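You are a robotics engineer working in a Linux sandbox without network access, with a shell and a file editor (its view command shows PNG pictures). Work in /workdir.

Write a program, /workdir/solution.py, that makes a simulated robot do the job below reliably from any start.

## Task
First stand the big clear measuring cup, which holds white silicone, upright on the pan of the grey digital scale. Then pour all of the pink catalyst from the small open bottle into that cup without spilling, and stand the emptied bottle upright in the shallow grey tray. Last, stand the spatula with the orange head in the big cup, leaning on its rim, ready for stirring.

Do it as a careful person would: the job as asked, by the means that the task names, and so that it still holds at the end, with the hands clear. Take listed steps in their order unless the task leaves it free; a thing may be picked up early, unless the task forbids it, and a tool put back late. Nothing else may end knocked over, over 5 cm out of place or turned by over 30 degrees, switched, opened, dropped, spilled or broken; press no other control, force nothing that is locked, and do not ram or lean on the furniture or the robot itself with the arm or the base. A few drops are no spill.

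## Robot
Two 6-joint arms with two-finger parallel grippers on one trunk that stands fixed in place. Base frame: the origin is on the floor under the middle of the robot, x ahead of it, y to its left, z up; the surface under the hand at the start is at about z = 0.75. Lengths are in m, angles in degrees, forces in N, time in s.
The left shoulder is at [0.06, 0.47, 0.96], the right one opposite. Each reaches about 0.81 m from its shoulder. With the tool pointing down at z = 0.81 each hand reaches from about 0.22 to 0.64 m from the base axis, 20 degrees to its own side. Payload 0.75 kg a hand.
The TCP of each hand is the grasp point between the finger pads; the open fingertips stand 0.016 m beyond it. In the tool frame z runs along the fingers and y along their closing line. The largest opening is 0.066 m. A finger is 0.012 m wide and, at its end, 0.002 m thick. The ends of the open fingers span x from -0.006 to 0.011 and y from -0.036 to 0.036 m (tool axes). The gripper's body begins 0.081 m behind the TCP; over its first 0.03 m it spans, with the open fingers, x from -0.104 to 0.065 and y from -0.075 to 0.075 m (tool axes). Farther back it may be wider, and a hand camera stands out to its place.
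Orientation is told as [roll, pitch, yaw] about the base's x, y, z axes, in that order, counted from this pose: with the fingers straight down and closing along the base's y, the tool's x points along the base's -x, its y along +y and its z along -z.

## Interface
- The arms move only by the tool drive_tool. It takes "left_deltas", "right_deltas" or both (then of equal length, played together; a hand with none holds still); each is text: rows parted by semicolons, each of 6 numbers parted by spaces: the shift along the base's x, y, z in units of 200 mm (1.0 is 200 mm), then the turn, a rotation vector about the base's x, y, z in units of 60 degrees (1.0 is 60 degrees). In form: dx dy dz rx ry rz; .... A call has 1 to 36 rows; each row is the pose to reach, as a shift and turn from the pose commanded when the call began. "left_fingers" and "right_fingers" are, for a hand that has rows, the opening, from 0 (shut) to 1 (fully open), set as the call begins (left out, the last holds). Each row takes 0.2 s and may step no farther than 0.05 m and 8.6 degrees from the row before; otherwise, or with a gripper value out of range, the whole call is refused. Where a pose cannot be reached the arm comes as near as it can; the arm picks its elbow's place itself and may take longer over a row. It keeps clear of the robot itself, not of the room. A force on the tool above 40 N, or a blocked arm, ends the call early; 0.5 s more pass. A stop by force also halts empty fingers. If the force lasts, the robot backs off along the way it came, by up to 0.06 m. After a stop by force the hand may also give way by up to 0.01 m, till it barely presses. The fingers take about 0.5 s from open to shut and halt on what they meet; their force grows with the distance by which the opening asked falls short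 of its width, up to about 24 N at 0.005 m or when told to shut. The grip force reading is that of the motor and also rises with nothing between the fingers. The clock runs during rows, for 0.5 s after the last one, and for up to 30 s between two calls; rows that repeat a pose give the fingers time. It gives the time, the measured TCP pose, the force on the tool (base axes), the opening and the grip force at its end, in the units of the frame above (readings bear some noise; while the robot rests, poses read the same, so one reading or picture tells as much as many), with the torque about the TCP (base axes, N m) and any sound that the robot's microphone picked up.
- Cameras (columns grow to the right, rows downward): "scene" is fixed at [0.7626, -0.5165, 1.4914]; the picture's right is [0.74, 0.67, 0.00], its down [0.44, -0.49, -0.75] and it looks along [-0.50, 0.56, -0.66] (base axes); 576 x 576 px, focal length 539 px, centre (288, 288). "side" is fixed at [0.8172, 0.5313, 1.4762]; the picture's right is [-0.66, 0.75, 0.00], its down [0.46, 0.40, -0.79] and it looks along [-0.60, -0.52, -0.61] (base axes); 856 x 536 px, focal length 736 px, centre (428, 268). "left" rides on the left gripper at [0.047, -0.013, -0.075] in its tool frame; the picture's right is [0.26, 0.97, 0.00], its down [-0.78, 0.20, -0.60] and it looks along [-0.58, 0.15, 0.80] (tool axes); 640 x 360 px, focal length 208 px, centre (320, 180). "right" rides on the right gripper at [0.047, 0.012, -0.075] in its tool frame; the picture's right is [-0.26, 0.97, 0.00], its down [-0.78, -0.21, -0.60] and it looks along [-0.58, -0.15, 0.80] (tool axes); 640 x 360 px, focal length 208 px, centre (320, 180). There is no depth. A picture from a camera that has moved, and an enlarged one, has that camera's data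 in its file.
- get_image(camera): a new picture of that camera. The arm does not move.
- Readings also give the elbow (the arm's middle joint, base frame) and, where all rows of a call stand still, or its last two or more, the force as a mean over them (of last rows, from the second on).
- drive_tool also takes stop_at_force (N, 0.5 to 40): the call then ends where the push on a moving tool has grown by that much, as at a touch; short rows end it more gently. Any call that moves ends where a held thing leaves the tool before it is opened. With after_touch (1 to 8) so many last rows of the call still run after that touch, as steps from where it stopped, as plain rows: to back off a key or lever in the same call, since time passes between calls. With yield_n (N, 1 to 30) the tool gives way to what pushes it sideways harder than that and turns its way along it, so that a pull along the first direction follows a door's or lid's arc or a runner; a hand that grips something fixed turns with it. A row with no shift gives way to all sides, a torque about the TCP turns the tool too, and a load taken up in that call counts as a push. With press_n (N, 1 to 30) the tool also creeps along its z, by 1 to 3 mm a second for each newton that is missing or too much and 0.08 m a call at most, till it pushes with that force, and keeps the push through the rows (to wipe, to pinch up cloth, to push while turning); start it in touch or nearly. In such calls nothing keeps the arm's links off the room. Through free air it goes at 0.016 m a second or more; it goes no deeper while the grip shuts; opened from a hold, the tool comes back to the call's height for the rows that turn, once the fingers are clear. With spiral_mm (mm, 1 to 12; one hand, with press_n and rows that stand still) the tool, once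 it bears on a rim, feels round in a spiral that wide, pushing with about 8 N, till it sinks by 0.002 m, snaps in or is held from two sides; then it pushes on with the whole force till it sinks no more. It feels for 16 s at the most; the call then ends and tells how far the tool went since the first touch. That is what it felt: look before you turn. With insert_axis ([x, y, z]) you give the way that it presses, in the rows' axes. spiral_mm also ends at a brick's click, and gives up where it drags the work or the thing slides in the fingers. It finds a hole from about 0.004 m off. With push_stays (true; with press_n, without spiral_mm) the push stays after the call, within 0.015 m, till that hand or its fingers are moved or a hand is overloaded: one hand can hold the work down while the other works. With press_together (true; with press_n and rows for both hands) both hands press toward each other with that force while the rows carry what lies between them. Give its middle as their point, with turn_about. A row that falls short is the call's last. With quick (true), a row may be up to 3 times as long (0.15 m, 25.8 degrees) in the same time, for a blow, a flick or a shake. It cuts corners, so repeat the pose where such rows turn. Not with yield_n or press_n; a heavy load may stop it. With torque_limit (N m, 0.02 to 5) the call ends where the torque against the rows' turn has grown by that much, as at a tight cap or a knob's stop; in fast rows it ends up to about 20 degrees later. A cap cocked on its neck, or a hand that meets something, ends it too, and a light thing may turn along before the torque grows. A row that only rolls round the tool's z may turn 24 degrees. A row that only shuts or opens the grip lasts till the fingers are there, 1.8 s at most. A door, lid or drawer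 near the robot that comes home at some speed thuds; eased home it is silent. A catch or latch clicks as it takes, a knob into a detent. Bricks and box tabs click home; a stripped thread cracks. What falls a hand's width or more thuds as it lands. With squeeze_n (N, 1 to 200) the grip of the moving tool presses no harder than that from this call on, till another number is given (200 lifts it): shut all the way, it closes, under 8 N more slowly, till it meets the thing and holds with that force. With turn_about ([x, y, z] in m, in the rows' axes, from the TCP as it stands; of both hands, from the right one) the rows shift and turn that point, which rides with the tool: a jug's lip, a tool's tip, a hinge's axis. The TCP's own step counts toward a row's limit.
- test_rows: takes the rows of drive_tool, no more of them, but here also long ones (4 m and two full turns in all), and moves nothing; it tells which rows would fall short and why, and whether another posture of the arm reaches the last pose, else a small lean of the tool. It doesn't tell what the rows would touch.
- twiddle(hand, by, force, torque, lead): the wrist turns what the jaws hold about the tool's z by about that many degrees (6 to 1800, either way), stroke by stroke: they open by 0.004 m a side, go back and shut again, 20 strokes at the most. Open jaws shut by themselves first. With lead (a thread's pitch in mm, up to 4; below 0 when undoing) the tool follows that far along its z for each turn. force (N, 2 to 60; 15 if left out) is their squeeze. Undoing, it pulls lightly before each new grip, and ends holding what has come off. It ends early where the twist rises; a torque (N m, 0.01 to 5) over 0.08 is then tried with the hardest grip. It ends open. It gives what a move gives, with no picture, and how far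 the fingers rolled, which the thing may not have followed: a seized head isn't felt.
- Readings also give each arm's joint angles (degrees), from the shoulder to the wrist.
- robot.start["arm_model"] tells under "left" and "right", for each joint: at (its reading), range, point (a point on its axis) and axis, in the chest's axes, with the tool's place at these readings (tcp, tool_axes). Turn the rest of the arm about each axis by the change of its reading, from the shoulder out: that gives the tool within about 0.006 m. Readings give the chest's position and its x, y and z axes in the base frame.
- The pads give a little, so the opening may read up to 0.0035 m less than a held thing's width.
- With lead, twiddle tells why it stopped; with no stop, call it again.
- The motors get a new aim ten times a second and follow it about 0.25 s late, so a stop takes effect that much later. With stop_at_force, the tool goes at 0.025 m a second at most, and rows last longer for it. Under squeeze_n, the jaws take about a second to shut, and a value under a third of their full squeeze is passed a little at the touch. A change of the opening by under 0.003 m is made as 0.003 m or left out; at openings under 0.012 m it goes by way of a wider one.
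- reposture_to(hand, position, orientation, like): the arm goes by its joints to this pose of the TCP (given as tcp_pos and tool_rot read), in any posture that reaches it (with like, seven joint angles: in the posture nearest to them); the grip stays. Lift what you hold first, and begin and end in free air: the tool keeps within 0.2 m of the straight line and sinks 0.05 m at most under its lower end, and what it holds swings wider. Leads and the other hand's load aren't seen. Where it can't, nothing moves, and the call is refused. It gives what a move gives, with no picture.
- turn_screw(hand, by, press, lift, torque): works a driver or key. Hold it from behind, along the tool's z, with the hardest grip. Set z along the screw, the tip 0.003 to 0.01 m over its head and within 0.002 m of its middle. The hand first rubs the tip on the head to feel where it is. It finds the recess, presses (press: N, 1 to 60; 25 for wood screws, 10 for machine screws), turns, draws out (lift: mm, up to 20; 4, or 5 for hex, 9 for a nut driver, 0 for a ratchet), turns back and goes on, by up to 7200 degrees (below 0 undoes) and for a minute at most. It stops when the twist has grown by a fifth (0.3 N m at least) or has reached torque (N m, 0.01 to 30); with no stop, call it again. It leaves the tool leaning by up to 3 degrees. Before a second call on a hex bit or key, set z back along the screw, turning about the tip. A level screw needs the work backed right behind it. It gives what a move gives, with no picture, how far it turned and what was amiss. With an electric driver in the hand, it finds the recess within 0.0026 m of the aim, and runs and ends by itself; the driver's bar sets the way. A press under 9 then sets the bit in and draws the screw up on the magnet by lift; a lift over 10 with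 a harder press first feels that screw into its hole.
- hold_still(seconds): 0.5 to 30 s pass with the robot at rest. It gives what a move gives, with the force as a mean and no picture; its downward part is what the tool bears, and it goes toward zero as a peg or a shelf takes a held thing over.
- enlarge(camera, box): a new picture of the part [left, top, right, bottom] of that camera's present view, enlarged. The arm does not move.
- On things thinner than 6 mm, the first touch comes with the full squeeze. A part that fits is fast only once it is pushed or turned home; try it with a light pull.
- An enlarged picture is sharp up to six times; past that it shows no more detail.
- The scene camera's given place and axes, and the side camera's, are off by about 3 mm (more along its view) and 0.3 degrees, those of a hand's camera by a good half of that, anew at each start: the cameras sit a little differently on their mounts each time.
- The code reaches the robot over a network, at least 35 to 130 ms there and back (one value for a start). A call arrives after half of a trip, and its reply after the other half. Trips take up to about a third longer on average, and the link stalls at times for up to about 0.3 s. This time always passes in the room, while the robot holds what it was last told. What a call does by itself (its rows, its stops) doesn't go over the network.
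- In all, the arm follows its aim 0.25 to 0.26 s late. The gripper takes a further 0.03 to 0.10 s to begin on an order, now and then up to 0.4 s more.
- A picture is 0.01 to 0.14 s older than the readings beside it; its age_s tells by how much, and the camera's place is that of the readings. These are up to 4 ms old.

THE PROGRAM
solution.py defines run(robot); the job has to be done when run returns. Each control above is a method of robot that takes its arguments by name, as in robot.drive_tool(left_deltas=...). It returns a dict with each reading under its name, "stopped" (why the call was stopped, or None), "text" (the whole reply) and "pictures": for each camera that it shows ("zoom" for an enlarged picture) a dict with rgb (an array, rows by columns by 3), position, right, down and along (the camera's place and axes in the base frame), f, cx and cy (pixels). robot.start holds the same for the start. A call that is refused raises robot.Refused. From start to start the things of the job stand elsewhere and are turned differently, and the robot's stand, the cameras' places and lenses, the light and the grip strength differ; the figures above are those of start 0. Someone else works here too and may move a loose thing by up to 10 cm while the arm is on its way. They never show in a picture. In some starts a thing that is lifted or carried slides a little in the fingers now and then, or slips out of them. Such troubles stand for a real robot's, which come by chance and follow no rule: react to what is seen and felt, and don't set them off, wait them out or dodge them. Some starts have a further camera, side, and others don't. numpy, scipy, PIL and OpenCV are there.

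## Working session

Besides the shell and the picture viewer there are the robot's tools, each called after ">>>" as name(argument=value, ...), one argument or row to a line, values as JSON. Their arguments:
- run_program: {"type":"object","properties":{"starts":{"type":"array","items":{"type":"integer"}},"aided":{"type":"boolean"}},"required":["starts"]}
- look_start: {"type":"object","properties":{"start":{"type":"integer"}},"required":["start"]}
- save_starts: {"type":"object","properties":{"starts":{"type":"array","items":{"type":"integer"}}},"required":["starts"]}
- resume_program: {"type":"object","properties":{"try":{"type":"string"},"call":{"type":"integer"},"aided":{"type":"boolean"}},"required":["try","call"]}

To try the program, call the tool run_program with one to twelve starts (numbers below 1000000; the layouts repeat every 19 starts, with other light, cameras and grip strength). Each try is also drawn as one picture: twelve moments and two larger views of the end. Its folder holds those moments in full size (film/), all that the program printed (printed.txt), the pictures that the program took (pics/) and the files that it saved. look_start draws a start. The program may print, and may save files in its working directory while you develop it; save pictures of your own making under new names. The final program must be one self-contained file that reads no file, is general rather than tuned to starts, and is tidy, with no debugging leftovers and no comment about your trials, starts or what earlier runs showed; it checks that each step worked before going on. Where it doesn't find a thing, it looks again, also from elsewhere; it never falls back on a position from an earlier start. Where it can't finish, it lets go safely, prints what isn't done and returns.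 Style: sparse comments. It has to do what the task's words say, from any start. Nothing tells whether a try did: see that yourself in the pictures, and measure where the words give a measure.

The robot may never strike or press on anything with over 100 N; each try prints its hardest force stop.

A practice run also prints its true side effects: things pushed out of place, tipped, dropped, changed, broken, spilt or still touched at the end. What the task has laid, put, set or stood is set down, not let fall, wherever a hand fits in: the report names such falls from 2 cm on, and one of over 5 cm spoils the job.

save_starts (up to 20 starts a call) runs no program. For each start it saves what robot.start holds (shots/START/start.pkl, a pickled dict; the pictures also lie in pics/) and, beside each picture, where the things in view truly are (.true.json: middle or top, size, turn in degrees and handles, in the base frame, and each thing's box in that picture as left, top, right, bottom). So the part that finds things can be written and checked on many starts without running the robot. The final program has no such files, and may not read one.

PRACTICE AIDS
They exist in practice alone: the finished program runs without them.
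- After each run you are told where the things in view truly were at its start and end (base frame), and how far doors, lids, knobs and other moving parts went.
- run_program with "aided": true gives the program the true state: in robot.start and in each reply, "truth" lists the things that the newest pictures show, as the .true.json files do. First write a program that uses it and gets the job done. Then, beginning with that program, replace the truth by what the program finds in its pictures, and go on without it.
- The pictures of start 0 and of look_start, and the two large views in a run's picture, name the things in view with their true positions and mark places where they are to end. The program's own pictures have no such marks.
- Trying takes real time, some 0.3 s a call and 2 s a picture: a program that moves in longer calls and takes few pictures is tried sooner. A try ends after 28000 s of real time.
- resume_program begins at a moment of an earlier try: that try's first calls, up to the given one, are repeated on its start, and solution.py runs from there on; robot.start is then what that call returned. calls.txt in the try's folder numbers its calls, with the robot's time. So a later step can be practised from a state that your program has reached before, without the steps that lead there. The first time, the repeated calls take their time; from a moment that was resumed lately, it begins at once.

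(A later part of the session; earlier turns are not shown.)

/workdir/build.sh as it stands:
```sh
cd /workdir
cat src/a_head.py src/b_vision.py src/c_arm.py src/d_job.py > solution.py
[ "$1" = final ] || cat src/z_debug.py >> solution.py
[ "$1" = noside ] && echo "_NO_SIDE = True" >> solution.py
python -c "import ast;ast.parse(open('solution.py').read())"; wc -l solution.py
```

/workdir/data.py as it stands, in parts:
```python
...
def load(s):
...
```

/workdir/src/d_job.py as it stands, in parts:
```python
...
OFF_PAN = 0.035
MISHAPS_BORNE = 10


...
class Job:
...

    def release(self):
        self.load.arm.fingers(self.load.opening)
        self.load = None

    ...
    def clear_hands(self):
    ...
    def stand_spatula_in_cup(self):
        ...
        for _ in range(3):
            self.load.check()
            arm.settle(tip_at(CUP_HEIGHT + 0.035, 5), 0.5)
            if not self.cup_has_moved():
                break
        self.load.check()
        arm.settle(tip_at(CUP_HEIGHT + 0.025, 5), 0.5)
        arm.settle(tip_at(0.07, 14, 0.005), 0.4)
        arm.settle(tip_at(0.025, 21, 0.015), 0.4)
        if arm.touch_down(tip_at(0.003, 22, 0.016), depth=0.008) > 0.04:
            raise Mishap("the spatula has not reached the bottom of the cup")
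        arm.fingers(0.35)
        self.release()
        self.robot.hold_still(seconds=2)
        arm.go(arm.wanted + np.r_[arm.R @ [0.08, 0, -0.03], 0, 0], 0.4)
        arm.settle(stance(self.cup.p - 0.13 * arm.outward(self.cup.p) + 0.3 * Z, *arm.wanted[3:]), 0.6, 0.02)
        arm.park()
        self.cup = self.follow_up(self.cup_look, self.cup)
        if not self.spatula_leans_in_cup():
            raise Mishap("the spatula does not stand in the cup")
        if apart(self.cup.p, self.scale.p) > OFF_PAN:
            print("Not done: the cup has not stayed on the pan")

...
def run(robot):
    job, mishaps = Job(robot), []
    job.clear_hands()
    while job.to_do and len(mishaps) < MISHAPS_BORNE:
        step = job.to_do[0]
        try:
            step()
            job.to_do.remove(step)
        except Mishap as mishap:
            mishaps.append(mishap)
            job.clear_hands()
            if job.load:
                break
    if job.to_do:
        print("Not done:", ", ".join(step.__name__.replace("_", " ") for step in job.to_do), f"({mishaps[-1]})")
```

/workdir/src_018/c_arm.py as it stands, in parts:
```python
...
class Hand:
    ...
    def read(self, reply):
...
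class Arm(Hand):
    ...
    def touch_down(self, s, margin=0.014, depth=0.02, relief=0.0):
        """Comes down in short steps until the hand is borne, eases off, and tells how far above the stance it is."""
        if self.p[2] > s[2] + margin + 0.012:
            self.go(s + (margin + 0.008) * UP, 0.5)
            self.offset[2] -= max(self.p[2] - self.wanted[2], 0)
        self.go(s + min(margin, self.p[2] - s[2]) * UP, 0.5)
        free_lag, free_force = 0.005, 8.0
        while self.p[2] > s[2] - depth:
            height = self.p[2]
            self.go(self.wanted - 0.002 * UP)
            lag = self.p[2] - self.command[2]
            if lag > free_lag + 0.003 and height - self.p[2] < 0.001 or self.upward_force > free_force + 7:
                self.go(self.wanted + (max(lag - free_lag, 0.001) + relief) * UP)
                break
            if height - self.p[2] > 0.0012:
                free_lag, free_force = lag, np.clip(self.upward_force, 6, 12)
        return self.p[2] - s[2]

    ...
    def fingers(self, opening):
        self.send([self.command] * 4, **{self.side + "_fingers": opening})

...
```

>>> resume_program(
  try="023_start39",
  call=206,
  aided=true,
)

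```text
start 39: the program ran to its end; ended at 308 s after 16 calls; force stops 0; side effects: none; picture: runs/029_start39/film.png
truly, at the start (base frame, m): big measuring cup middle [0.449, 0.359, 0.811], turned 70.0 degrees; scale pan top [0.392, 0.1, 0.775], turned -88.0 degrees; catalyst bottle middle [0.414, -0.042, 0.804], turned 171.0 degrees; drying tray middle [0.29, -0.08, 0.761], turned -90.0 degrees; mixing spatula middle [0.314, -0.274, 0.754], turned -136.0 degrees; scale power key middle [0.301, 0.147, 0.772], slid to -0.0 (shut 0.0, open 0.002); hot glue stick middle [0.28, -0.575, 0.755], turned -15.0 degrees; hot glue stick middle [0.27, -0.605, 0.755], turned -2.0 degrees; scale tare key middle [0.301, 0.053, 0.772], slid to -0.0 (shut 0.0, open 0.002); digital scale middle [0.37, 0.1, 0.762], turned -90.0 degrees; used stick with cured rubber on it middle [0.4, -0.6, 0.751], turned -78.0 degrees
truly, at the end (base frame, m): big measuring cup middle [0.39, 0.072, 0.836], turned 37.0 degrees; scale pan top [0.392, 0.1, 0.775], turned -88.0 degrees; catalyst bottle middle [0.298, -0.079, 0.808], turned 179.0 degrees; drying tray middle [0.291, -0.078, 0.761], turned -90.0 degrees; mixing spatula middle [0.387, 0.098, 0.875], turned -88.0 degrees; digital scale middle [0.37, 0.1, 0.762], turned -90.0 degrees; scale power key middle [0.301, 0.147, 0.772], slid to -0.0 (shut 0.0, open 0.002); scale tare key middle [0.301, 0.053, 0.772], slid to -0.0 (shut 0.0, open 0.002); catalyst bottle cap middle [0.58, -0.14, 0.757], turned -90.0 degrees; silicone can cap middle [0.61, -0.236, 0.92], turned -82.0 degrees
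truly, parts that move: scale power key slides from 0 (shut) to 2 (open) mm: -0 at the start, -0 to -0 on the way, -0 at the end; scale tare key slides from 0 (shut) to 2 (open) mm: -0 at the start, -0 to -0 on the way, -0 at the end
lean [-1. -7.] 65/-86/3 tip [  0. -20. -57.]
lean [ -1. -13.] 65/-87/3 tip [ -2. -23. -56.]
lean [  0. -18.] 66/-87/3 tip [ -4. -23. -55.]
open 0.6 [  0. -18.] 58/-88/4
[  0. -18.] 58/-88/4 | [  0. -18.] 58/-88/4 | [  0. -18.] 58/-88/4 | [  0. -18.] 58/-88/4
[  0. -18.] 58/-88/4 | [  0. -18.] 58/-88/4 | [  0. -18.] 58/-88/4 | [  0. -18.] 58/-88/4 | [  0. -18.] 58/-88/4 | [  0. -18.] 58/-88/4
```

```bash
cd /workdir && python - <<'E'
s=open('src/d_job.py').read()
s=s.replace("""        arm.fingers(0.35)
        self.release()
        self.robot.hold_still(seconds=2)
""","""        self.release(1)
        self.robot.hold_still(seconds=2)
""")
s=s.replace("""    def release(self):
        self.load.arm.fingers(self.load.opening)
""","""    def release(self, opening=None):
        self.load.arm.fingers(opening or self.load.opening)
""")
s=s.replace("""            mishaps.append(mishap)
            job.clear_hands()
            if job.load:
                break
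""","""            mishaps.append(str(mishap))
            job.clear_hands()
            if job.load or mishaps[-SAME_MISHAPS_BORNE:] == [str(mishap)] * SAME_MISHAPS_BORNE:
                break
""")
s=s.replace("MISHAPS_BORNE = 10\n","MISHAPS_BORNE, SAME_MISHAPS_BORNE = 10, 4\n")
open('src/d_job.py','w').write(s)
s=open('src/c_arm.py').read()
s=s.replace("if lag > free_lag + 0.003 and","if lag > free_lag + 0.005 and")
open('src/c_arm.py','w').write(s)
E
sh build.sh; cat t_touch.py; python t_touch.py 023 018 | cut -c1-200
```

```text
1149 solution.py
import re,sys,glob,numpy as np
for run in sorted(sum([glob.glob('runs/%s_start*'%a) for a in sys.argv[1:]],[])):
    seq=[]
    for l in open(run+'/trace.txt'):
        m=re.search(r'go (\w) \[(.*?)\] err \[(.*?)\] off \[(.*?)\] F \[(.*?)\]',l)
        if m:
            s=np.array(m[2].split(),float); e=np.array(m[3].split(),float); F=np.array(m[5].split(','),float); o=np.array(m[4].split(),float)
            seq.append((m[1],s,e,F,o))
        elif 'touch' in l or 'passed its limit' in l and 'MISHAP' in l:
            q=[x for x in seq[-9:] if np.allclose(x[1][:2],seq[-1][1][:2])]
            if len(q)>3: print(run[5:].replace('start',''),q[-1][0],'x%.2f p%.0f'%(q[-1][1][0],q[-1][1][3]),'STOP' if 'MISHAP' in l else l.split()[-1],' '.join('%.0f/%.1f'%(x[3][2],x[2][2]-x[4][2]) for x in q))
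            seq=[]
018_13 l x0.41 p86 -2.9 4/-6.4 3/-6.6 3/-7.1 4/-6.3 4/-5.7 4/-6.3 8/-4.7 12/-2.9 4/-6.3
018_13 r x0.33 p36 3.8 7/4.7 6/5.3 7/5.4 8/5.8 7/6.3 8/6.2 9/8.2 11/9.9 3/6.1
018_13 r x0.35 p90 3.7 5/5.2 5/5.2 6/5.0 5/4.4 6/4.5 11/4.8 16/6.8 21/8.8 4/1.7
018_13 r x0.44 p15 1.2 4/0.2 4/-0.3 4/1.1 4/1.3 4/1.7 4/2.4 6/4.4 6/6.3 3/2.3
018_14 l x0.41 p86 0.2 4/-4.3 5/-4.2 2/-5.9 4/-4.3 4/-5.2 4/-4.2 5/-3.1 7/-1.5 2/-5.5
018_14 r x0.33 p32 3.8 7/-1.8 7/-1.3 8/-1.2 7/-1.1 7/-0.3 9/0.4 11/2.2 12/3.9 4/0.3
018_14 r x0.51 p90 0.5 4/0.7 5/1.3 6/1.1 5/0.8 5/-0.6 5/-0.1 9/1.4 13/3.4 4/-3.0
018_14 r x0.48 p15 11.3 3/-7.1 4/-8.0 5/-7.3 4/-5.8 5/-3.4 1/-7.6
018_15 l x0.41 p86 -0.9 3/-10.3 2/-10.3 2/-10.4 3/-11.0 4/-11.0 6/-9.8 8/-8.0 9/-6.0 1/-10.9
018_15 r x0.30 p40 1.5 8/-6.2 8/-5.6 9/-7.1 8/-6.6 8/-5.9 9/-6.3 9/-4.3 12/-2.5 2/-6.3
018_15 r x0.42 p90 1.8 6/0.1 5/0.7 6/0.5 6/0.7 6/0.1 9/0.8 13/2.8 18/4.7 6/-2.1
018_15 r x0.43 p15 3.3 5/-8.9 6/-10.9 6/-10.9 7/-9.8 6/-11.6 6/-11.5 6/-9.6 8/-7.6 3/-11.6
018_16 l x0.26 p86 2.1 7/0.1 6/0.3 6/-0.5 6/-0.5 6/-0.3 5/-0.9 5/-0.7 15/0.2 9/-0.9
018_16 l x0.41 p86 0.5 5/-5.5 4/-6.1 5/-5.5 4/-5.8 3/-6.4 10/-5.4 11/-3.4 13/-1.5 8/-6.4
018_16 r x0.32 p33 2.2 7/-3.4 9/-2.8 8/-3.2 8/-3.5 9/-3.6 8/-3.6 9/-1.4 13/0.3 -1/-3.7
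018_16 r x0.31 p90 3.4 6/1.4 6/0.9 7/0.8 6/0.9 7/1.6 7/0.5 13/2.4 18/4.3 4/-2.4
018_16 r x0.42 p15 -0.3 4/-9.9 5/-7.1 5/-6.7 5/-6.3 6/-6.0 5/-5.2 6/-3.1 7/-1.1 3/-5.5
018_17 l x0.36 p86 1.5 4/-2.6 4/-3.1 5/-4.4 4/-5.1 4/-4.6 5/-4.3 8/-2.3 11/-0.5 8/-4.3
018_17 r x0.30 p35 4.3 7/-4.9 7/-5.4 6/-5.5 7/-6.3 7/-7.1 7/-5.6 8/-4.7 11/-2.6 3/-7.2
018_17 r x0.38 p90 0.1 6/1.3 4/-0.9 6/-1.1 6/-0.8 6/-0.5 5/-0.7 11/1.1 17/3.0 2/-3.6
018_17 r x0.38 p15 8.6 4/-12.5 5/-11.1 5/-9.4 4/-12.7 6/-10.3 5/-9.2 3/-12.9
018_18 l x0.41 p86 -0.5 3/-7.0 4/-6.3 2/-6.9 4/-6.2 5/-7.2 9/-6.6 10/-4.6 10/-2.6 2/-6.5
018_18 r x0.33 p40 0.7 7/-8.1 6/-6.8 7/-7.0 8/-6.9 7/-7.0 9/-5.9 10/-4.0 11/-2.3 3/-7.0
018_18 r x0.42 p90 -0.1 7/-3.2 5/-3.0 5/-2.8 5/-3.8 6/-2.4 7/-3.0 11/-1.1 18/0.7 6/-5.8
018_18 r x0.43 p90 -8.1 6/-3.6 6/-3.8 6/-4.1 5/-3.4 6/-1.8 12/-1.0 16/0.9 21/2.9 17/-1.0
018_18 r x0.44 p90 0.2 6/-3.9 5/-2.7 6/-2.7 5/-2.6 6/-2.8 5/-3.6 8/-1.8 11/0.0 3/-6.4
018_18 r x0.48 p15 -9.6 5/-8.4 4/-8.6 5/-9.3 4/-10.9 6/-8.8 5/-8.1 6/-8.4 5/-10.3 6/-10.6
023_39 l x0.36 p86 -0.6 2/-4.8 3/-4.2 3/-3.9 3/-3.7 4/-3.4 4/-2.5 5/-0.7 9/0.6 1/-3.6
023_39 r x0.30 p38 1.7 6/-3.0 7/-4.0 6/-4.0 6/-4.3 5/-3.1 7/-3.3 9/-1.3 10/0.7 1/-3.3
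023_39 r x0.35 p90 1.2 5/-2.8 5/-2.2 4/-2.1 5/-2.0 6/-1.9 5/-2.0 8/-0.8 12/1.2 2/-5.0
023_39 r x0.38 p22 4.5 4/-9.8 4/-8.6 4/-8.9 4/-7.5 6/-7.4 5/-7.1 5/-5.6 7/-3.6 3/-7.1
023_42 l x0.41 p86 -1.5 4/-7.7 4/-7.2 4/-7.6 4/-7.2 4/-7.3 2/-8.1 6/-6.3 10/-4.5 4/-8.1
023_42 r x0.33 p36 1.4 7/1.5 6/0.2 8/-0.2 7/-1.0 8/0.5 8/0.0 9/1.3 10/3.4 3/0.0
023_42 r x0.55 p90 -0.7 5/0.1 6/-1.7 4/-1.2 5/-1.9 6/-1.0 5/-1.3 9/0.4 11/2.4 4/-4.4
023_42 r x0.48 p22 6.4 1/-5.1 5/-4.7 3/-6.5 4/-5.7 4/-4.1 6/-3.1 1/-7.0
023_46 l x0.36 p86 -1.6 4/-10.8 2/-12.4 4/-11.2 4/-11.3 5/-10.6 7/-9.0 7/-7.7 8/-6.4 4/-10.7
023_46 r x0.42 p35 2.3 7/-7.5 7/-7.5 9/-7.3 8/-7.0 7/-7.2 9/-6.4 10/-4.5 12/-2.7 5/-6.4
023_46 r x0.25 p90 -1.0 7/1.3 7/1.0 7/1.3 7/1.5 8/1.2 7/1.6 10/1.1 22/3.0 1/-1.9
023_46 r x0.28 p90 -0.8 8/0.6 8/0.7 7/0.7 7/0.4 7/0.5 8/0.6 7/0.2 15/1.1 -2/-2.8
023_46 r x0.39 p22 2.6 5/-10.0 3/-12.6 6/-11.7 5/-11.5 5/-9.5 5/-9.0 8/-7.2 8/-5.3 3/-9.1
023_47 l x0.36 p86 2.6 4/-1.4 4/-1.9 4/-1.7 4/-2.4 4/-2.0 7/-1.2 10/0.8 13/2.7 4/-2.1
023_47 r x0.36 p33 4.8 7/-3.5 7/-5.3 7/-4.2 7/-3.8 8/-3.7 8/-3.7 11/-1.7 12/-0.2 6/-3.7
023_47 r x0.40 p90 4.8 5/-0.6 6/1.4 5/0.8 6/0.4 6/1.0 7/-0.1 11/1.8 14/3.7 6/-3.0
023_47 r x0.42 p22 10.6 0/-13.9 2/-14.1 4/-12.5 5/-10.2 1/-14.3
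023_48 l x0.36 p86 1.9 3/-5.0 4/-5.2 4/-5.7 4/-4.8 4/-5.6 4/-4.4 6/-2.7 8/-1.0 3/-5.7
023_48 r x0.38 p37 1.8 7/-4.7 7/-4.2 7/-4.0 7/-3.9 7/-4.0 8/-4.6 9/-2.9 11/-0.9 3/-4.9
023_48 r x0.50 p90 2.2 5/-0.3 6/-0.8 5/-1.7 5/-1.4 5/-1.0 7/-1.7 9/0.2 11/2.1 4/-4.6
023_48 r x0.42 p22 11.6 0/-9.3 4/-10.2 4/-9.2 6/-5.5 1/-11.1
023_49 l x0.36 p86 -3.0 4/-7.2 4/-6.9 3/-6.8 3/-6.6 4/-6.2 4/-6.4 8/-4.6 12/-3.0 3/-6.4
```

```bash
cd /workdir && sed -i 's/tip_at(0.003, 22, 0.016), depth=0.008)/tip_at(0.003, 22, 0.015), depth=0.012)/; s/tip_at(0.025, 21, 0.015)/tip_at(0.025, 21, 0.014)/' src/d_job.py && sh build.sh
```

```text
1149 solution.py
```

>>> run_program(
  starts=[57,59,60,62,63,64,68,69],
  aided=false,
)

```text
start 57: the program ran to its end; ended at 279 s after 212 calls; force stops 0; side effects: none; picture: runs/030_start57/film.png
truly, at the start (base frame, m): big measuring cup middle [0.358, 0.287, 0.811], turned -55.0 degrees; scale pan top [0.392, 0.1, 0.775], turned -88.0 degrees; catalyst bottle middle [0.46, -0.197, 0.804], turned -126.0 degrees; drying tray middle [0.29, -0.08, 0.761], turned -90.0 degrees; mixing spatula middle [0.366, -0.273, 0.754], turned 175.0 degrees; scale power key middle [0.301, 0.147, 0.772], slid to -0.0 (shut 0.0, open 0.002); scale tare key middle [0.301, 0.053, 0.772], slid to -0.0 (shut 0.0, open 0.002); digital scale middle [0.37, 0.1, 0.762], turned -90.0 degrees; silicone can cap middle [0.61, -0.236, 0.92], turned -82.0 degrees
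truly, at the end (base frame, m): big measuring cup middle [0.396, 0.095, 0.836], turned -62.0 degrees; scale pan top [0.392, 0.1, 0.775], turned -88.0 degrees; catalyst bottle middle [0.296, -0.075, 0.808], turned -102.0 degrees; drying tray middle [0.291, -0.079, 0.761], turned -90.0 degrees; mixing spatula middle [0.418, 0.11, 0.874], turned -145.0 degrees; hot glue stick middle [0.28, -0.575, 0.755], turned -15.0 degrees; hot glue stick middle [0.27, -0.605, 0.755], turned -2.0 degrees; used stick with cured rubber on it middle [0.4, -0.6, 0.751], turned -78.0 degrees; silicone can cap middle [0.61, -0.236, 0.92], turned -82.0 degrees; small measuring cup middle [0.58, -0.425, 0.788], turned -70.0 degrees; scale power key middle [0.301, 0.147, 0.772], slid to -0.0 (shut 0.0, open 0.002); can of silicone middle [0.615, -0.268, 0.843], turned -82.0 degrees; glue gun trigger middle [0.31, -0.747, 0.766], turned to -0.0 degrees (shut 0.0, open 20.0)
truly, parts that move: scale power key slides from 0 (shut) to 2 (open) mm: -0 at the start, -0 to -0 on the way, -0 at the end; scale tare key slides from 0 (shut) to 2 (open) mm: -0 at the start, -0 to -0 on the way, -0 at the end; glue gun trigger turns from 0 (shut) to 20 (open) degrees: -0 at the start, -0 to -0 on the way, -0 at the end
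t 278.3 real 1029 pics 71 done 4 []

start 59: the program ran to its end; ended at 280 s after 217 calls; force stops 0; side effects: none; picture: runs/030_start59/film.png
truly, at the start (base frame, m): big measuring cup middle [0.363, 0.437, 0.811], turned 78.0 degrees; scale pan top [0.392, 0.15, 0.775], turned -88.0 degrees; catalyst bottle middle [0.539, -0.015, 0.804], turned -154.0 degrees; drying tray middle [0.326, -0.003, 0.761], turned 1.0 degrees; mixing spatula middle [0.414, -0.24, 0.754], turned -9.0 degrees; scale power key middle [0.301, 0.197, 0.772], slid to -0.0 (shut 0.0, open 0.002); digital scale middle [0.37, 0.15, 0.762], turned -90.0 degrees; scale tare key middle [0.301, 0.103, 0.772], slid to -0.0 (shut 0.0, open 0.002); hot glue stick middle [0.28, -0.525, 0.755], turned -15.0 degrees; hot glue stick middle [0.27, -0.555, 0.755], turned -2.0 degrees; used stick with cured rubber on it middle [0.4, -0.55, 0.751], turned -78.0 degrees
truly, at the end (base frame, m): big measuring cup middle [0.398, 0.142, 0.836], turned 47.0 degrees; scale pan top [0.392, 0.15, 0.775], turned -88.0 degrees; catalyst bottle middle [0.301, -0.009, 0.808], turned -135.0 degrees; drying tray middle [0.328, 0.0, 0.761], turned 1.0 degrees; mixing spatula middle [0.397, 0.168, 0.874], turned -90.0 degrees; hot glue stick middle [0.28, -0.525, 0.755], turned -15.0 degrees; hot glue stick middle [0.27, -0.555, 0.755], turned -2.0 degrees; used stick with cured rubber on it middle [0.4, -0.55, 0.751], turned -78.0 degrees; scale power key middle [0.301, 0.197, 0.772], slid to -0.0 (shut 0.0, open 0.002); small measuring cup middle [0.58, -0.375, 0.788], turned -70.0 degrees; glue gun trigger middle [0.31, -0.697, 0.766], turned to -0.0 degrees (shut 0.0, open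 20.0); silicone can cap middle [0.61, -0.186, 0.92], turned -82.0 degrees; digital scale middle [0.37, 0.15, 0.762], turned -90.0 degrees; cordless glue gun middle [0.303, -0.705, 0.766], turned -70.0 degrees; scale tare key middle [0.301, 0.103, 0.772], slid to -0.0 (shut 0.0, open 0.002); can of silicone middle [0.615, -0.218, 0.843], turned -82.0 degrees
truly, parts that move: scale power key slides from 0 (shut) to 2 (open) mm: -0 at the start, -0 to -0 on the way, -0 at the end; scale tare key slides from 0 (shut) to 2 (open) mm: -0 at the start, -0 to -0 on the way, -0 at the end; glue gun trigger turns from 0 (shut) to 20 (open) degrees: -0 at the start, -0 to -0 on the way, -0 at the end
t 279.2 real 1069 pics 67 done 4 []

start 60: the program ran to its end; ended at 472 s after 389 calls; force stops 0; side effects: none; picture: runs/030_start60/film.png
truly, at the start (base frame, m): big measuring cup middle [0.283, 0.321, 0.811], turned -17.0 degrees; scale pan top [0.342, 0.05, 0.775], turned -88.0 degrees; catalyst bottle middle [0.47, -0.04, 0.804], turned -135.0 degrees; drying tray middle [0.298, -0.126, 0.761], turned -1.0 degrees; mixing spatula middle [0.361, -0.346, 0.754], turned 65.0 degrees; scale tare key middle [0.251, 0.003, 0.772], slid to -0.0 (shut 0.0, open 0.002); scale power key middle [0.251, 0.097, 0.772], slid to -0.0 (shut 0.0, open 0.002); digital scale middle [0.32, 0.05, 0.762], turned -90.0 degrees; silicone can cap middle [0.56, -0.286, 0.92], turned -82.0 degrees
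truly, at the end (base frame, m): big measuring cup middle [0.345, 0.047, 0.836], turned -29.0 degrees; scale pan top [0.342, 0.05, 0.775], turned -88.0 degrees; catalyst bottle middle [0.298, -0.138, 0.808], turned -135.0 degrees; drying tray middle [0.3, -0.124, 0.761], turned -1.0 degrees; mixing spatula middle [0.368, 0.06, 0.874], turned -150.0 degrees; silicone can cap middle [0.56, -0.286, 0.92], turned -82.0 degrees; can of silicone middle [0.565, -0.318, 0.843], turned -82.0 degrees; small measuring cup middle [0.53, -0.475, 0.788], turned -70.0 degrees; hot glue stick middle [0.23, -0.625, 0.755], turned -15.0 degrees; used stick with cured rubber on it middle [0.35, -0.65, 0.751], turned -78.0 degrees; hot glue stick middle [0.22, -0.655, 0.755], turned -2.0 degrees; microfibre cloth middle [0.515, 0.568, 0.761], its own corners [[0.439, 0.651, 0.753], [0.435, 0.641, 0.759], [0.423, 0.636, 0.762], [0.445, 0.652, 0.77]], 27% lying open; wooden mixing stick middle [0.634, -0.485, 0.827], turned -164.0 degrees; wooden mixing stick middle [0.651, -0.448, 0.827], turned 102.0 degrees; notebook middle [0.265, 0.735, 0.756], turned 7.0 degrees
truly, parts that move: scale tare key slides from 0 (shut) to 2 (open) mm: -0 at the start, -0 to -0 on the way, -0 at the end; scale power key slides from 0 (shut) to 2 (open) mm: -0 at the start, -0 to -0 on the way, -0 at the end; degasser pump key slides from 0 (shut) to 2 (open) mm: -0 at the start, -0 to -0 on the way, -0 at the end; degasser door turns from 0 (shut) to 105 (open) degrees: 0 at the start, 0 to 0 on the way, 0 at the end
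Not done: stand spatula in cup (the spatula is not to be found)
t 471.9 real 1549 pics 208 done 3 ['302.1 MISHAP stopped in row 5 (right hand): the arm was bloc', '344.8 spatula is not to be found', '387.1 spatula is not to be found', '427.5 spatula is not to be found', '469.3 spatula is not to be found']

start 62: the program ran to its end; ended at 330 s after 251 calls; force stops 0; side effects: none; picture: runs/030_start62/film.png
truly, at the start (base frame, m): big measuring cup middle [0.517, 0.29, 0.811], turned -73.0 degrees; scale pan top [0.492, 0.1, 0.775], turned -88.0 degrees; catalyst bottle middle [0.593, -0.148, 0.804], turned 74.0 degrees; drying tray middle [0.363, -0.112, 0.761], turned -45.0 degrees; mixing spatula middle [0.492, -0.263, 0.754], turned -171.0 degrees; scale power key middle [0.401, 0.147, 0.772], slid to -0.0 (shut 0.0, open 0.002); scale tare key middle [0.401, 0.053, 0.772], slid to -0.0 (shut 0.0, open 0.002); digital scale middle [0.47, 0.1, 0.762], turned -90.0 degrees
truly, at the end (base frame, m): big measuring cup middle [0.509, 0.101, 0.836], turned -82.0 degrees; scale pan top [0.492, 0.1, 0.775], turned -88.0 degrees; catalyst bottle middle [0.368, -0.11, 0.808], turned 94.0 degrees; drying tray middle [0.364, -0.111, 0.761], turned -45.0 degrees; mixing spatula middle [0.53, 0.116, 0.874], turned -145.0 degrees; hot glue stick middle [0.38, -0.575, 0.755], turned -15.0 degrees; hot glue stick middle [0.37, -0.605, 0.755], turned -2.0 degrees; used stick with cured rubber on it middle [0.5, -0.6, 0.751], turned -78.0 degrees; scale power key middle [0.401, 0.147, 0.772], slid to -0.0 (shut 0.0, open 0.002)
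truly, parts that move: scale power key slides from 0 (shut) to 2 (open) mm: -0 at the start, -0 to -0 on the way, -0 at the end; scale tare key slides from 0 (shut) to 2 (open) mm: -0 at the start, -0 to -0 on the way, -0 at the end
t 326.4 real 1132 pics 78 done 4 ['228.7 spatula is not between the fingers']

start 63: the program ran to its end; ended at 282 s after 222 calls; force stops 0; side effects: none; picture: runs/030_start63/film.png
truly, at the start (base frame, m): big measuring cup middle [0.443, 0.26, 0.811], turned 70.0 degrees; scale pan top [0.442, 0.1, 0.775], turned -88.0 degrees; catalyst bottle middle [0.454, -0.047, 0.804], turned -75.0 degrees; drying tray middle [0.308, -0.079, 0.761], turned 175.0 degrees; mixing spatula middle [0.416, -0.306, 0.754], turned -7.0 degrees; scale power key middle [0.351, 0.147, 0.772], slid to -0.0 (shut 0.0, open 0.002); scale tare key middle [0.351, 0.053, 0.772], slid to -0.0 (shut 0.0, open 0.002); digital scale middle [0.42, 0.1, 0.762], turned -90.0 degrees
truly, at the end (base frame, m): big measuring cup middle [0.445, 0.099, 0.836], turned 71.0 degrees; scale pan top [0.442, 0.1, 0.775], turned -88.0 degrees; catalyst bottle middle [0.309, -0.073, 0.808], turned -64.0 degrees; drying tray middle [0.309, -0.077, 0.761], turned 175.0 degrees; mixing spatula middle [0.44, 0.124, 0.874], turned -80.0 degrees; hot glue stick middle [0.33, -0.575, 0.755], turned -15.0 degrees; hot glue stick middle [0.32, -0.605, 0.755], turned -2.0 degrees; used stick with cured rubber on it middle [0.45, -0.6, 0.751], turned -78.0 degrees; scale power key middle [0.351, 0.147, 0.772], slid to -0.0 (shut 0.0, open 0.002); silicone can cap middle [0.66, -0.236, 0.92], turned -82.0 degrees; small measuring cup middle [0.63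, -0.425, 0.788], turned -70.0 degrees
truly, parts that move: scale power key slides from 0 (shut) to 2 (open) mm: -0 at the start, -0 to -0 on the way, -0 at the end; scale tare key slides from 0 (shut) to 2 (open) mm: -0 at the start, -0 to -0 on the way, -0 at the end
t 281.0 real 1090 pics 74 done 4 []

start 64: the program ran to its end; ended at 284 s after 210 calls; force stops 0; side effects: none; picture: runs/030_start64/film.png
truly, at the start (base frame, m): big measuring cup middle [0.404, 0.28, 0.811], turned -14.0 degrees; scale pan top [0.392, 0.1, 0.775], turned -88.0 degrees; catalyst bottle middle [0.495, -0.13, 0.804], turned -125.0 degrees; drying tray middle [0.335, -0.109, 0.761], turned -42.0 degrees; mixing spatula middle [0.433, -0.356, 0.754], turned -115.0 degrees; scale power key middle [0.301, 0.147, 0.772], slid to -0.0 (shut 0.0, open 0.002); scale tare key middle [0.301, 0.053, 0.772], slid to -0.0 (shut 0.0, open 0.002); digital scale middle [0.37, 0.1, 0.762], turned -90.0 degrees; silicone can cap middle [0.61, -0.236, 0.92], turned -82.0 degrees
truly, at the end (base frame, m): big measuring cup middle [0.393, 0.094, 0.836], turned -24.0 degrees; scale pan top [0.392, 0.1, 0.775], turned -88.0 degrees; catalyst bottle middle [0.336, -0.106, 0.808], turned -109.0 degrees; drying tray middle [0.336, -0.107, 0.761], turned -41.0 degrees; mixing spatula middle [0.392, 0.12, 0.874], turned -87.0 degrees; hot glue stick middle [0.28, -0.575, 0.755], turned -15.0 degrees; hot glue stick middle [0.27, -0.605, 0.755], turned -2.0 degrees; used stick with cured rubber on it middle [0.4, -0.6, 0.751], turned -78.0 degrees; silicone can cap middle [0.61, -0.236, 0.92], turned -82.0 degrees; small measuring cup middle [0.58, -0.425,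 0.788], turned -70.0 degrees; scale power key middle [0.301, 0.147, 0.772], slid to -0.0 (shut 0.0, open 0.002); can of silicone middle [0.615, -0.268, 0.843], turned -82.0 degrees; glue gun trigger middle [0.31, -0.747, 0.766], turned to -0.0 degrees (shut 0.0, open 20.0)
truly, parts that move: scale power key slides from 0 (shut) to 2 (open) mm: -0 at the start, -0 to -0 on the way, -0 at the end; scale tare key slides from 0 (shut) to 2 (open) mm: -0 at the start, -0 to -0 on the way, -0 at the end; glue gun trigger turns from 0 (shut) to 20 (open) degrees: -0 at the start, -0 to -0 on the way, -0 at the end
t 283.0 real 1003 pics 67 done 4 []

start 68: the program ran to its end; ended at 349 s after 260 calls; force stops 0; side effects: none; picture: runs/030_start68/film.png
truly, at the start (base frame, m): big measuring cup middle [0.516, 0.272, 0.811], turned -69.0 degrees; scale pan top [0.392, 0.1, 0.775], turned -88.0 degrees; catalyst bottle middle [0.501, -0.09, 0.804], turned 34.0 degrees; drying tray middle [0.301, -0.087, 0.761], turned 87.0 degrees; mixing spatula middle [0.296, -0.307, 0.754], turned 77.0 degrees; scale power key middle [0.301, 0.147, 0.772], slid to -0.0 (shut 0.0, open 0.002); scale tare key middle [0.301, 0.053, 0.772], slid to -0.0 (shut 0.0, open 0.002); digital scale middle [0.37, 0.1, 0.762], turned -90.0 degrees; silicone can cap middle [0.61, -0.236, 0.92], turned -82.0 degrees
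truly, at the end (base frame, m): big measuring cup middle [0.4, 0.094, 0.836], turned -84.0 degrees; scale pan top [0.392, 0.1, 0.775], turned -88.0 degrees; catalyst bottle middle [0.308, -0.083, 0.808], turned 52.0 degrees; drying tray middle [0.303, -0.085, 0.761], turned 87.0 degrees; mixing spatula middle [0.42, 0.11, 0.874], turned -142.0 degrees; hot glue stick middle [0.28, -0.575, 0.755], turned -15.0 degrees; hot glue stick middle [0.27, -0.605, 0.755], turned -2.0 degrees; used stick with cured rubber on it middle [0.4, -0.6, 0.751], turned -78.0 degrees; silicone can cap middle [0.61, -0.236, 0.92], turned -82.0 degrees; small measuring cup middle [0.58, -0.425, 0.788], turned -70.0 degrees; scale power key middle [0.301, 0.147, 0.772], slid to -0.0 (shut 0.0, open 0.002); can of silicone middle [0.615, -0.268, 0.843], turned -82.0 degrees; glue gun trigger middle [0.31, -0.747, 0.766], turned to -0.0 degrees (shut 0.0, open 20.0)
truly, parts that move: scale power key slides from 0 (shut) to 2 (open) mm: -0 at the start, -0 to -0 on the way, -0 at the end; scale tare key slides from 0 (shut) to 2 (open) mm: -0 at the start, -0 to -0 on the way, -0 at the end; glue gun trigger turns from 0 (shut) to 20 (open) degrees: -0 at the start, -0 to -0 on the way, -0 at the end
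t 348.6 real 1195 pics 80 done 4 ['241.9 spatula has slid in the fingers']

start 69: the program ran to its end; ended at 264 s after 210 calls; force stops 0; side effects: spatula is still touched; spatula does not stay where it was left; picture: runs/030_start69/film.png
truly, at the start (base frame, m): big measuring cup middle [0.374, 0.285, 0.811], turned -124.0 degrees; scale pan top [0.492, 0.1, 0.775], turned -88.0 degrees; catalyst bottle middle [0.534, -0.045, 0.804], turned -112.0 degrees; drying tray middle [0.381, -0.092, 0.761], turned -177.0 degrees; mixing spatula middle [0.532, -0.301, 0.754], turned -127.0 degrees; scale power key middle [0.401, 0.147, 0.772], slid to -0.0 (shut 0.0, open 0.002); scale tare key middle [0.401, 0.053, 0.772], slid to -0.0 (shut 0.0, open 0.002); digital scale middle [0.47, 0.1, 0.762], turned -90.0 degrees
truly, at the end (base frame, m): big measuring cup middle [0.495, 0.094, 0.836], turned -123.0 degrees; scale pan top [0.492, 0.1, 0.775], turned -88.0 degrees; catalyst bottle middle [0.375, -0.092, 0.808], turned -106.0 degrees; drying tray middle [0.383, -0.09, 0.761], turned -177.0 degrees; mixing spatula middle [0.587, -0.378, 0.782], turned -140.0 degrees; small measuring cup middle [0.68, -0.425, 0.788], turned -70.0 degrees; can of silicone middle [0.72, -0.267, 0.843], turned -79.0 degrees; wooden mixing stick middle [0.784, -0.435, 0.827], turned -164.0 degrees; silicone can cap middle [0.714, -0.235, 0.92], turned -79.0 degrees; stick pot middle [0.81, -0.425, 0.793], turned -90.0 degrees; catalyst bottle cap middle [0.68, -0.14, 0.757], turned -90.0 degrees; used stick with cured rubber on it middle [0.5, -0.6, 0.751], turned -78.0 degrees; hot glue stick middle [0.38, -0.575, 0.755], turned -15.0 degrees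; hot glue stick middle [0.37, -0.605, 0.755], turned -2.0 degrees; degasser door middle [0.848, -0.643, 0.889], turned to 0.0 degrees (shut 0.0, open 105.0); card mould box middle [0.921, -0.058, 0.829], turned -92.0 degrees
truly, parts that move: scale power key slides from 0 (shut) to 2 (open) mm: -0 at the start, -0 to -0 on the way, -0 at the end; scale tare key slides from 0 (shut) to 2 (open) mm: -0 at the start, -0 to -0 on the way, -0 at the end; degasser door turns from 0 (shut) to 105 (open) degrees: 0 at the start, 0 to 0 on the way, 0 at the end
Not done: stand spatula in cup (the right hand fell short)
t 264.4 real 1027 pics 72 done 3 ['222.7 spatula is not between the fingers', '259.0 right hand fell short', '262.0 right hand fell short', '263.4 right hand fell short', '264.4 right hand fell short']
```

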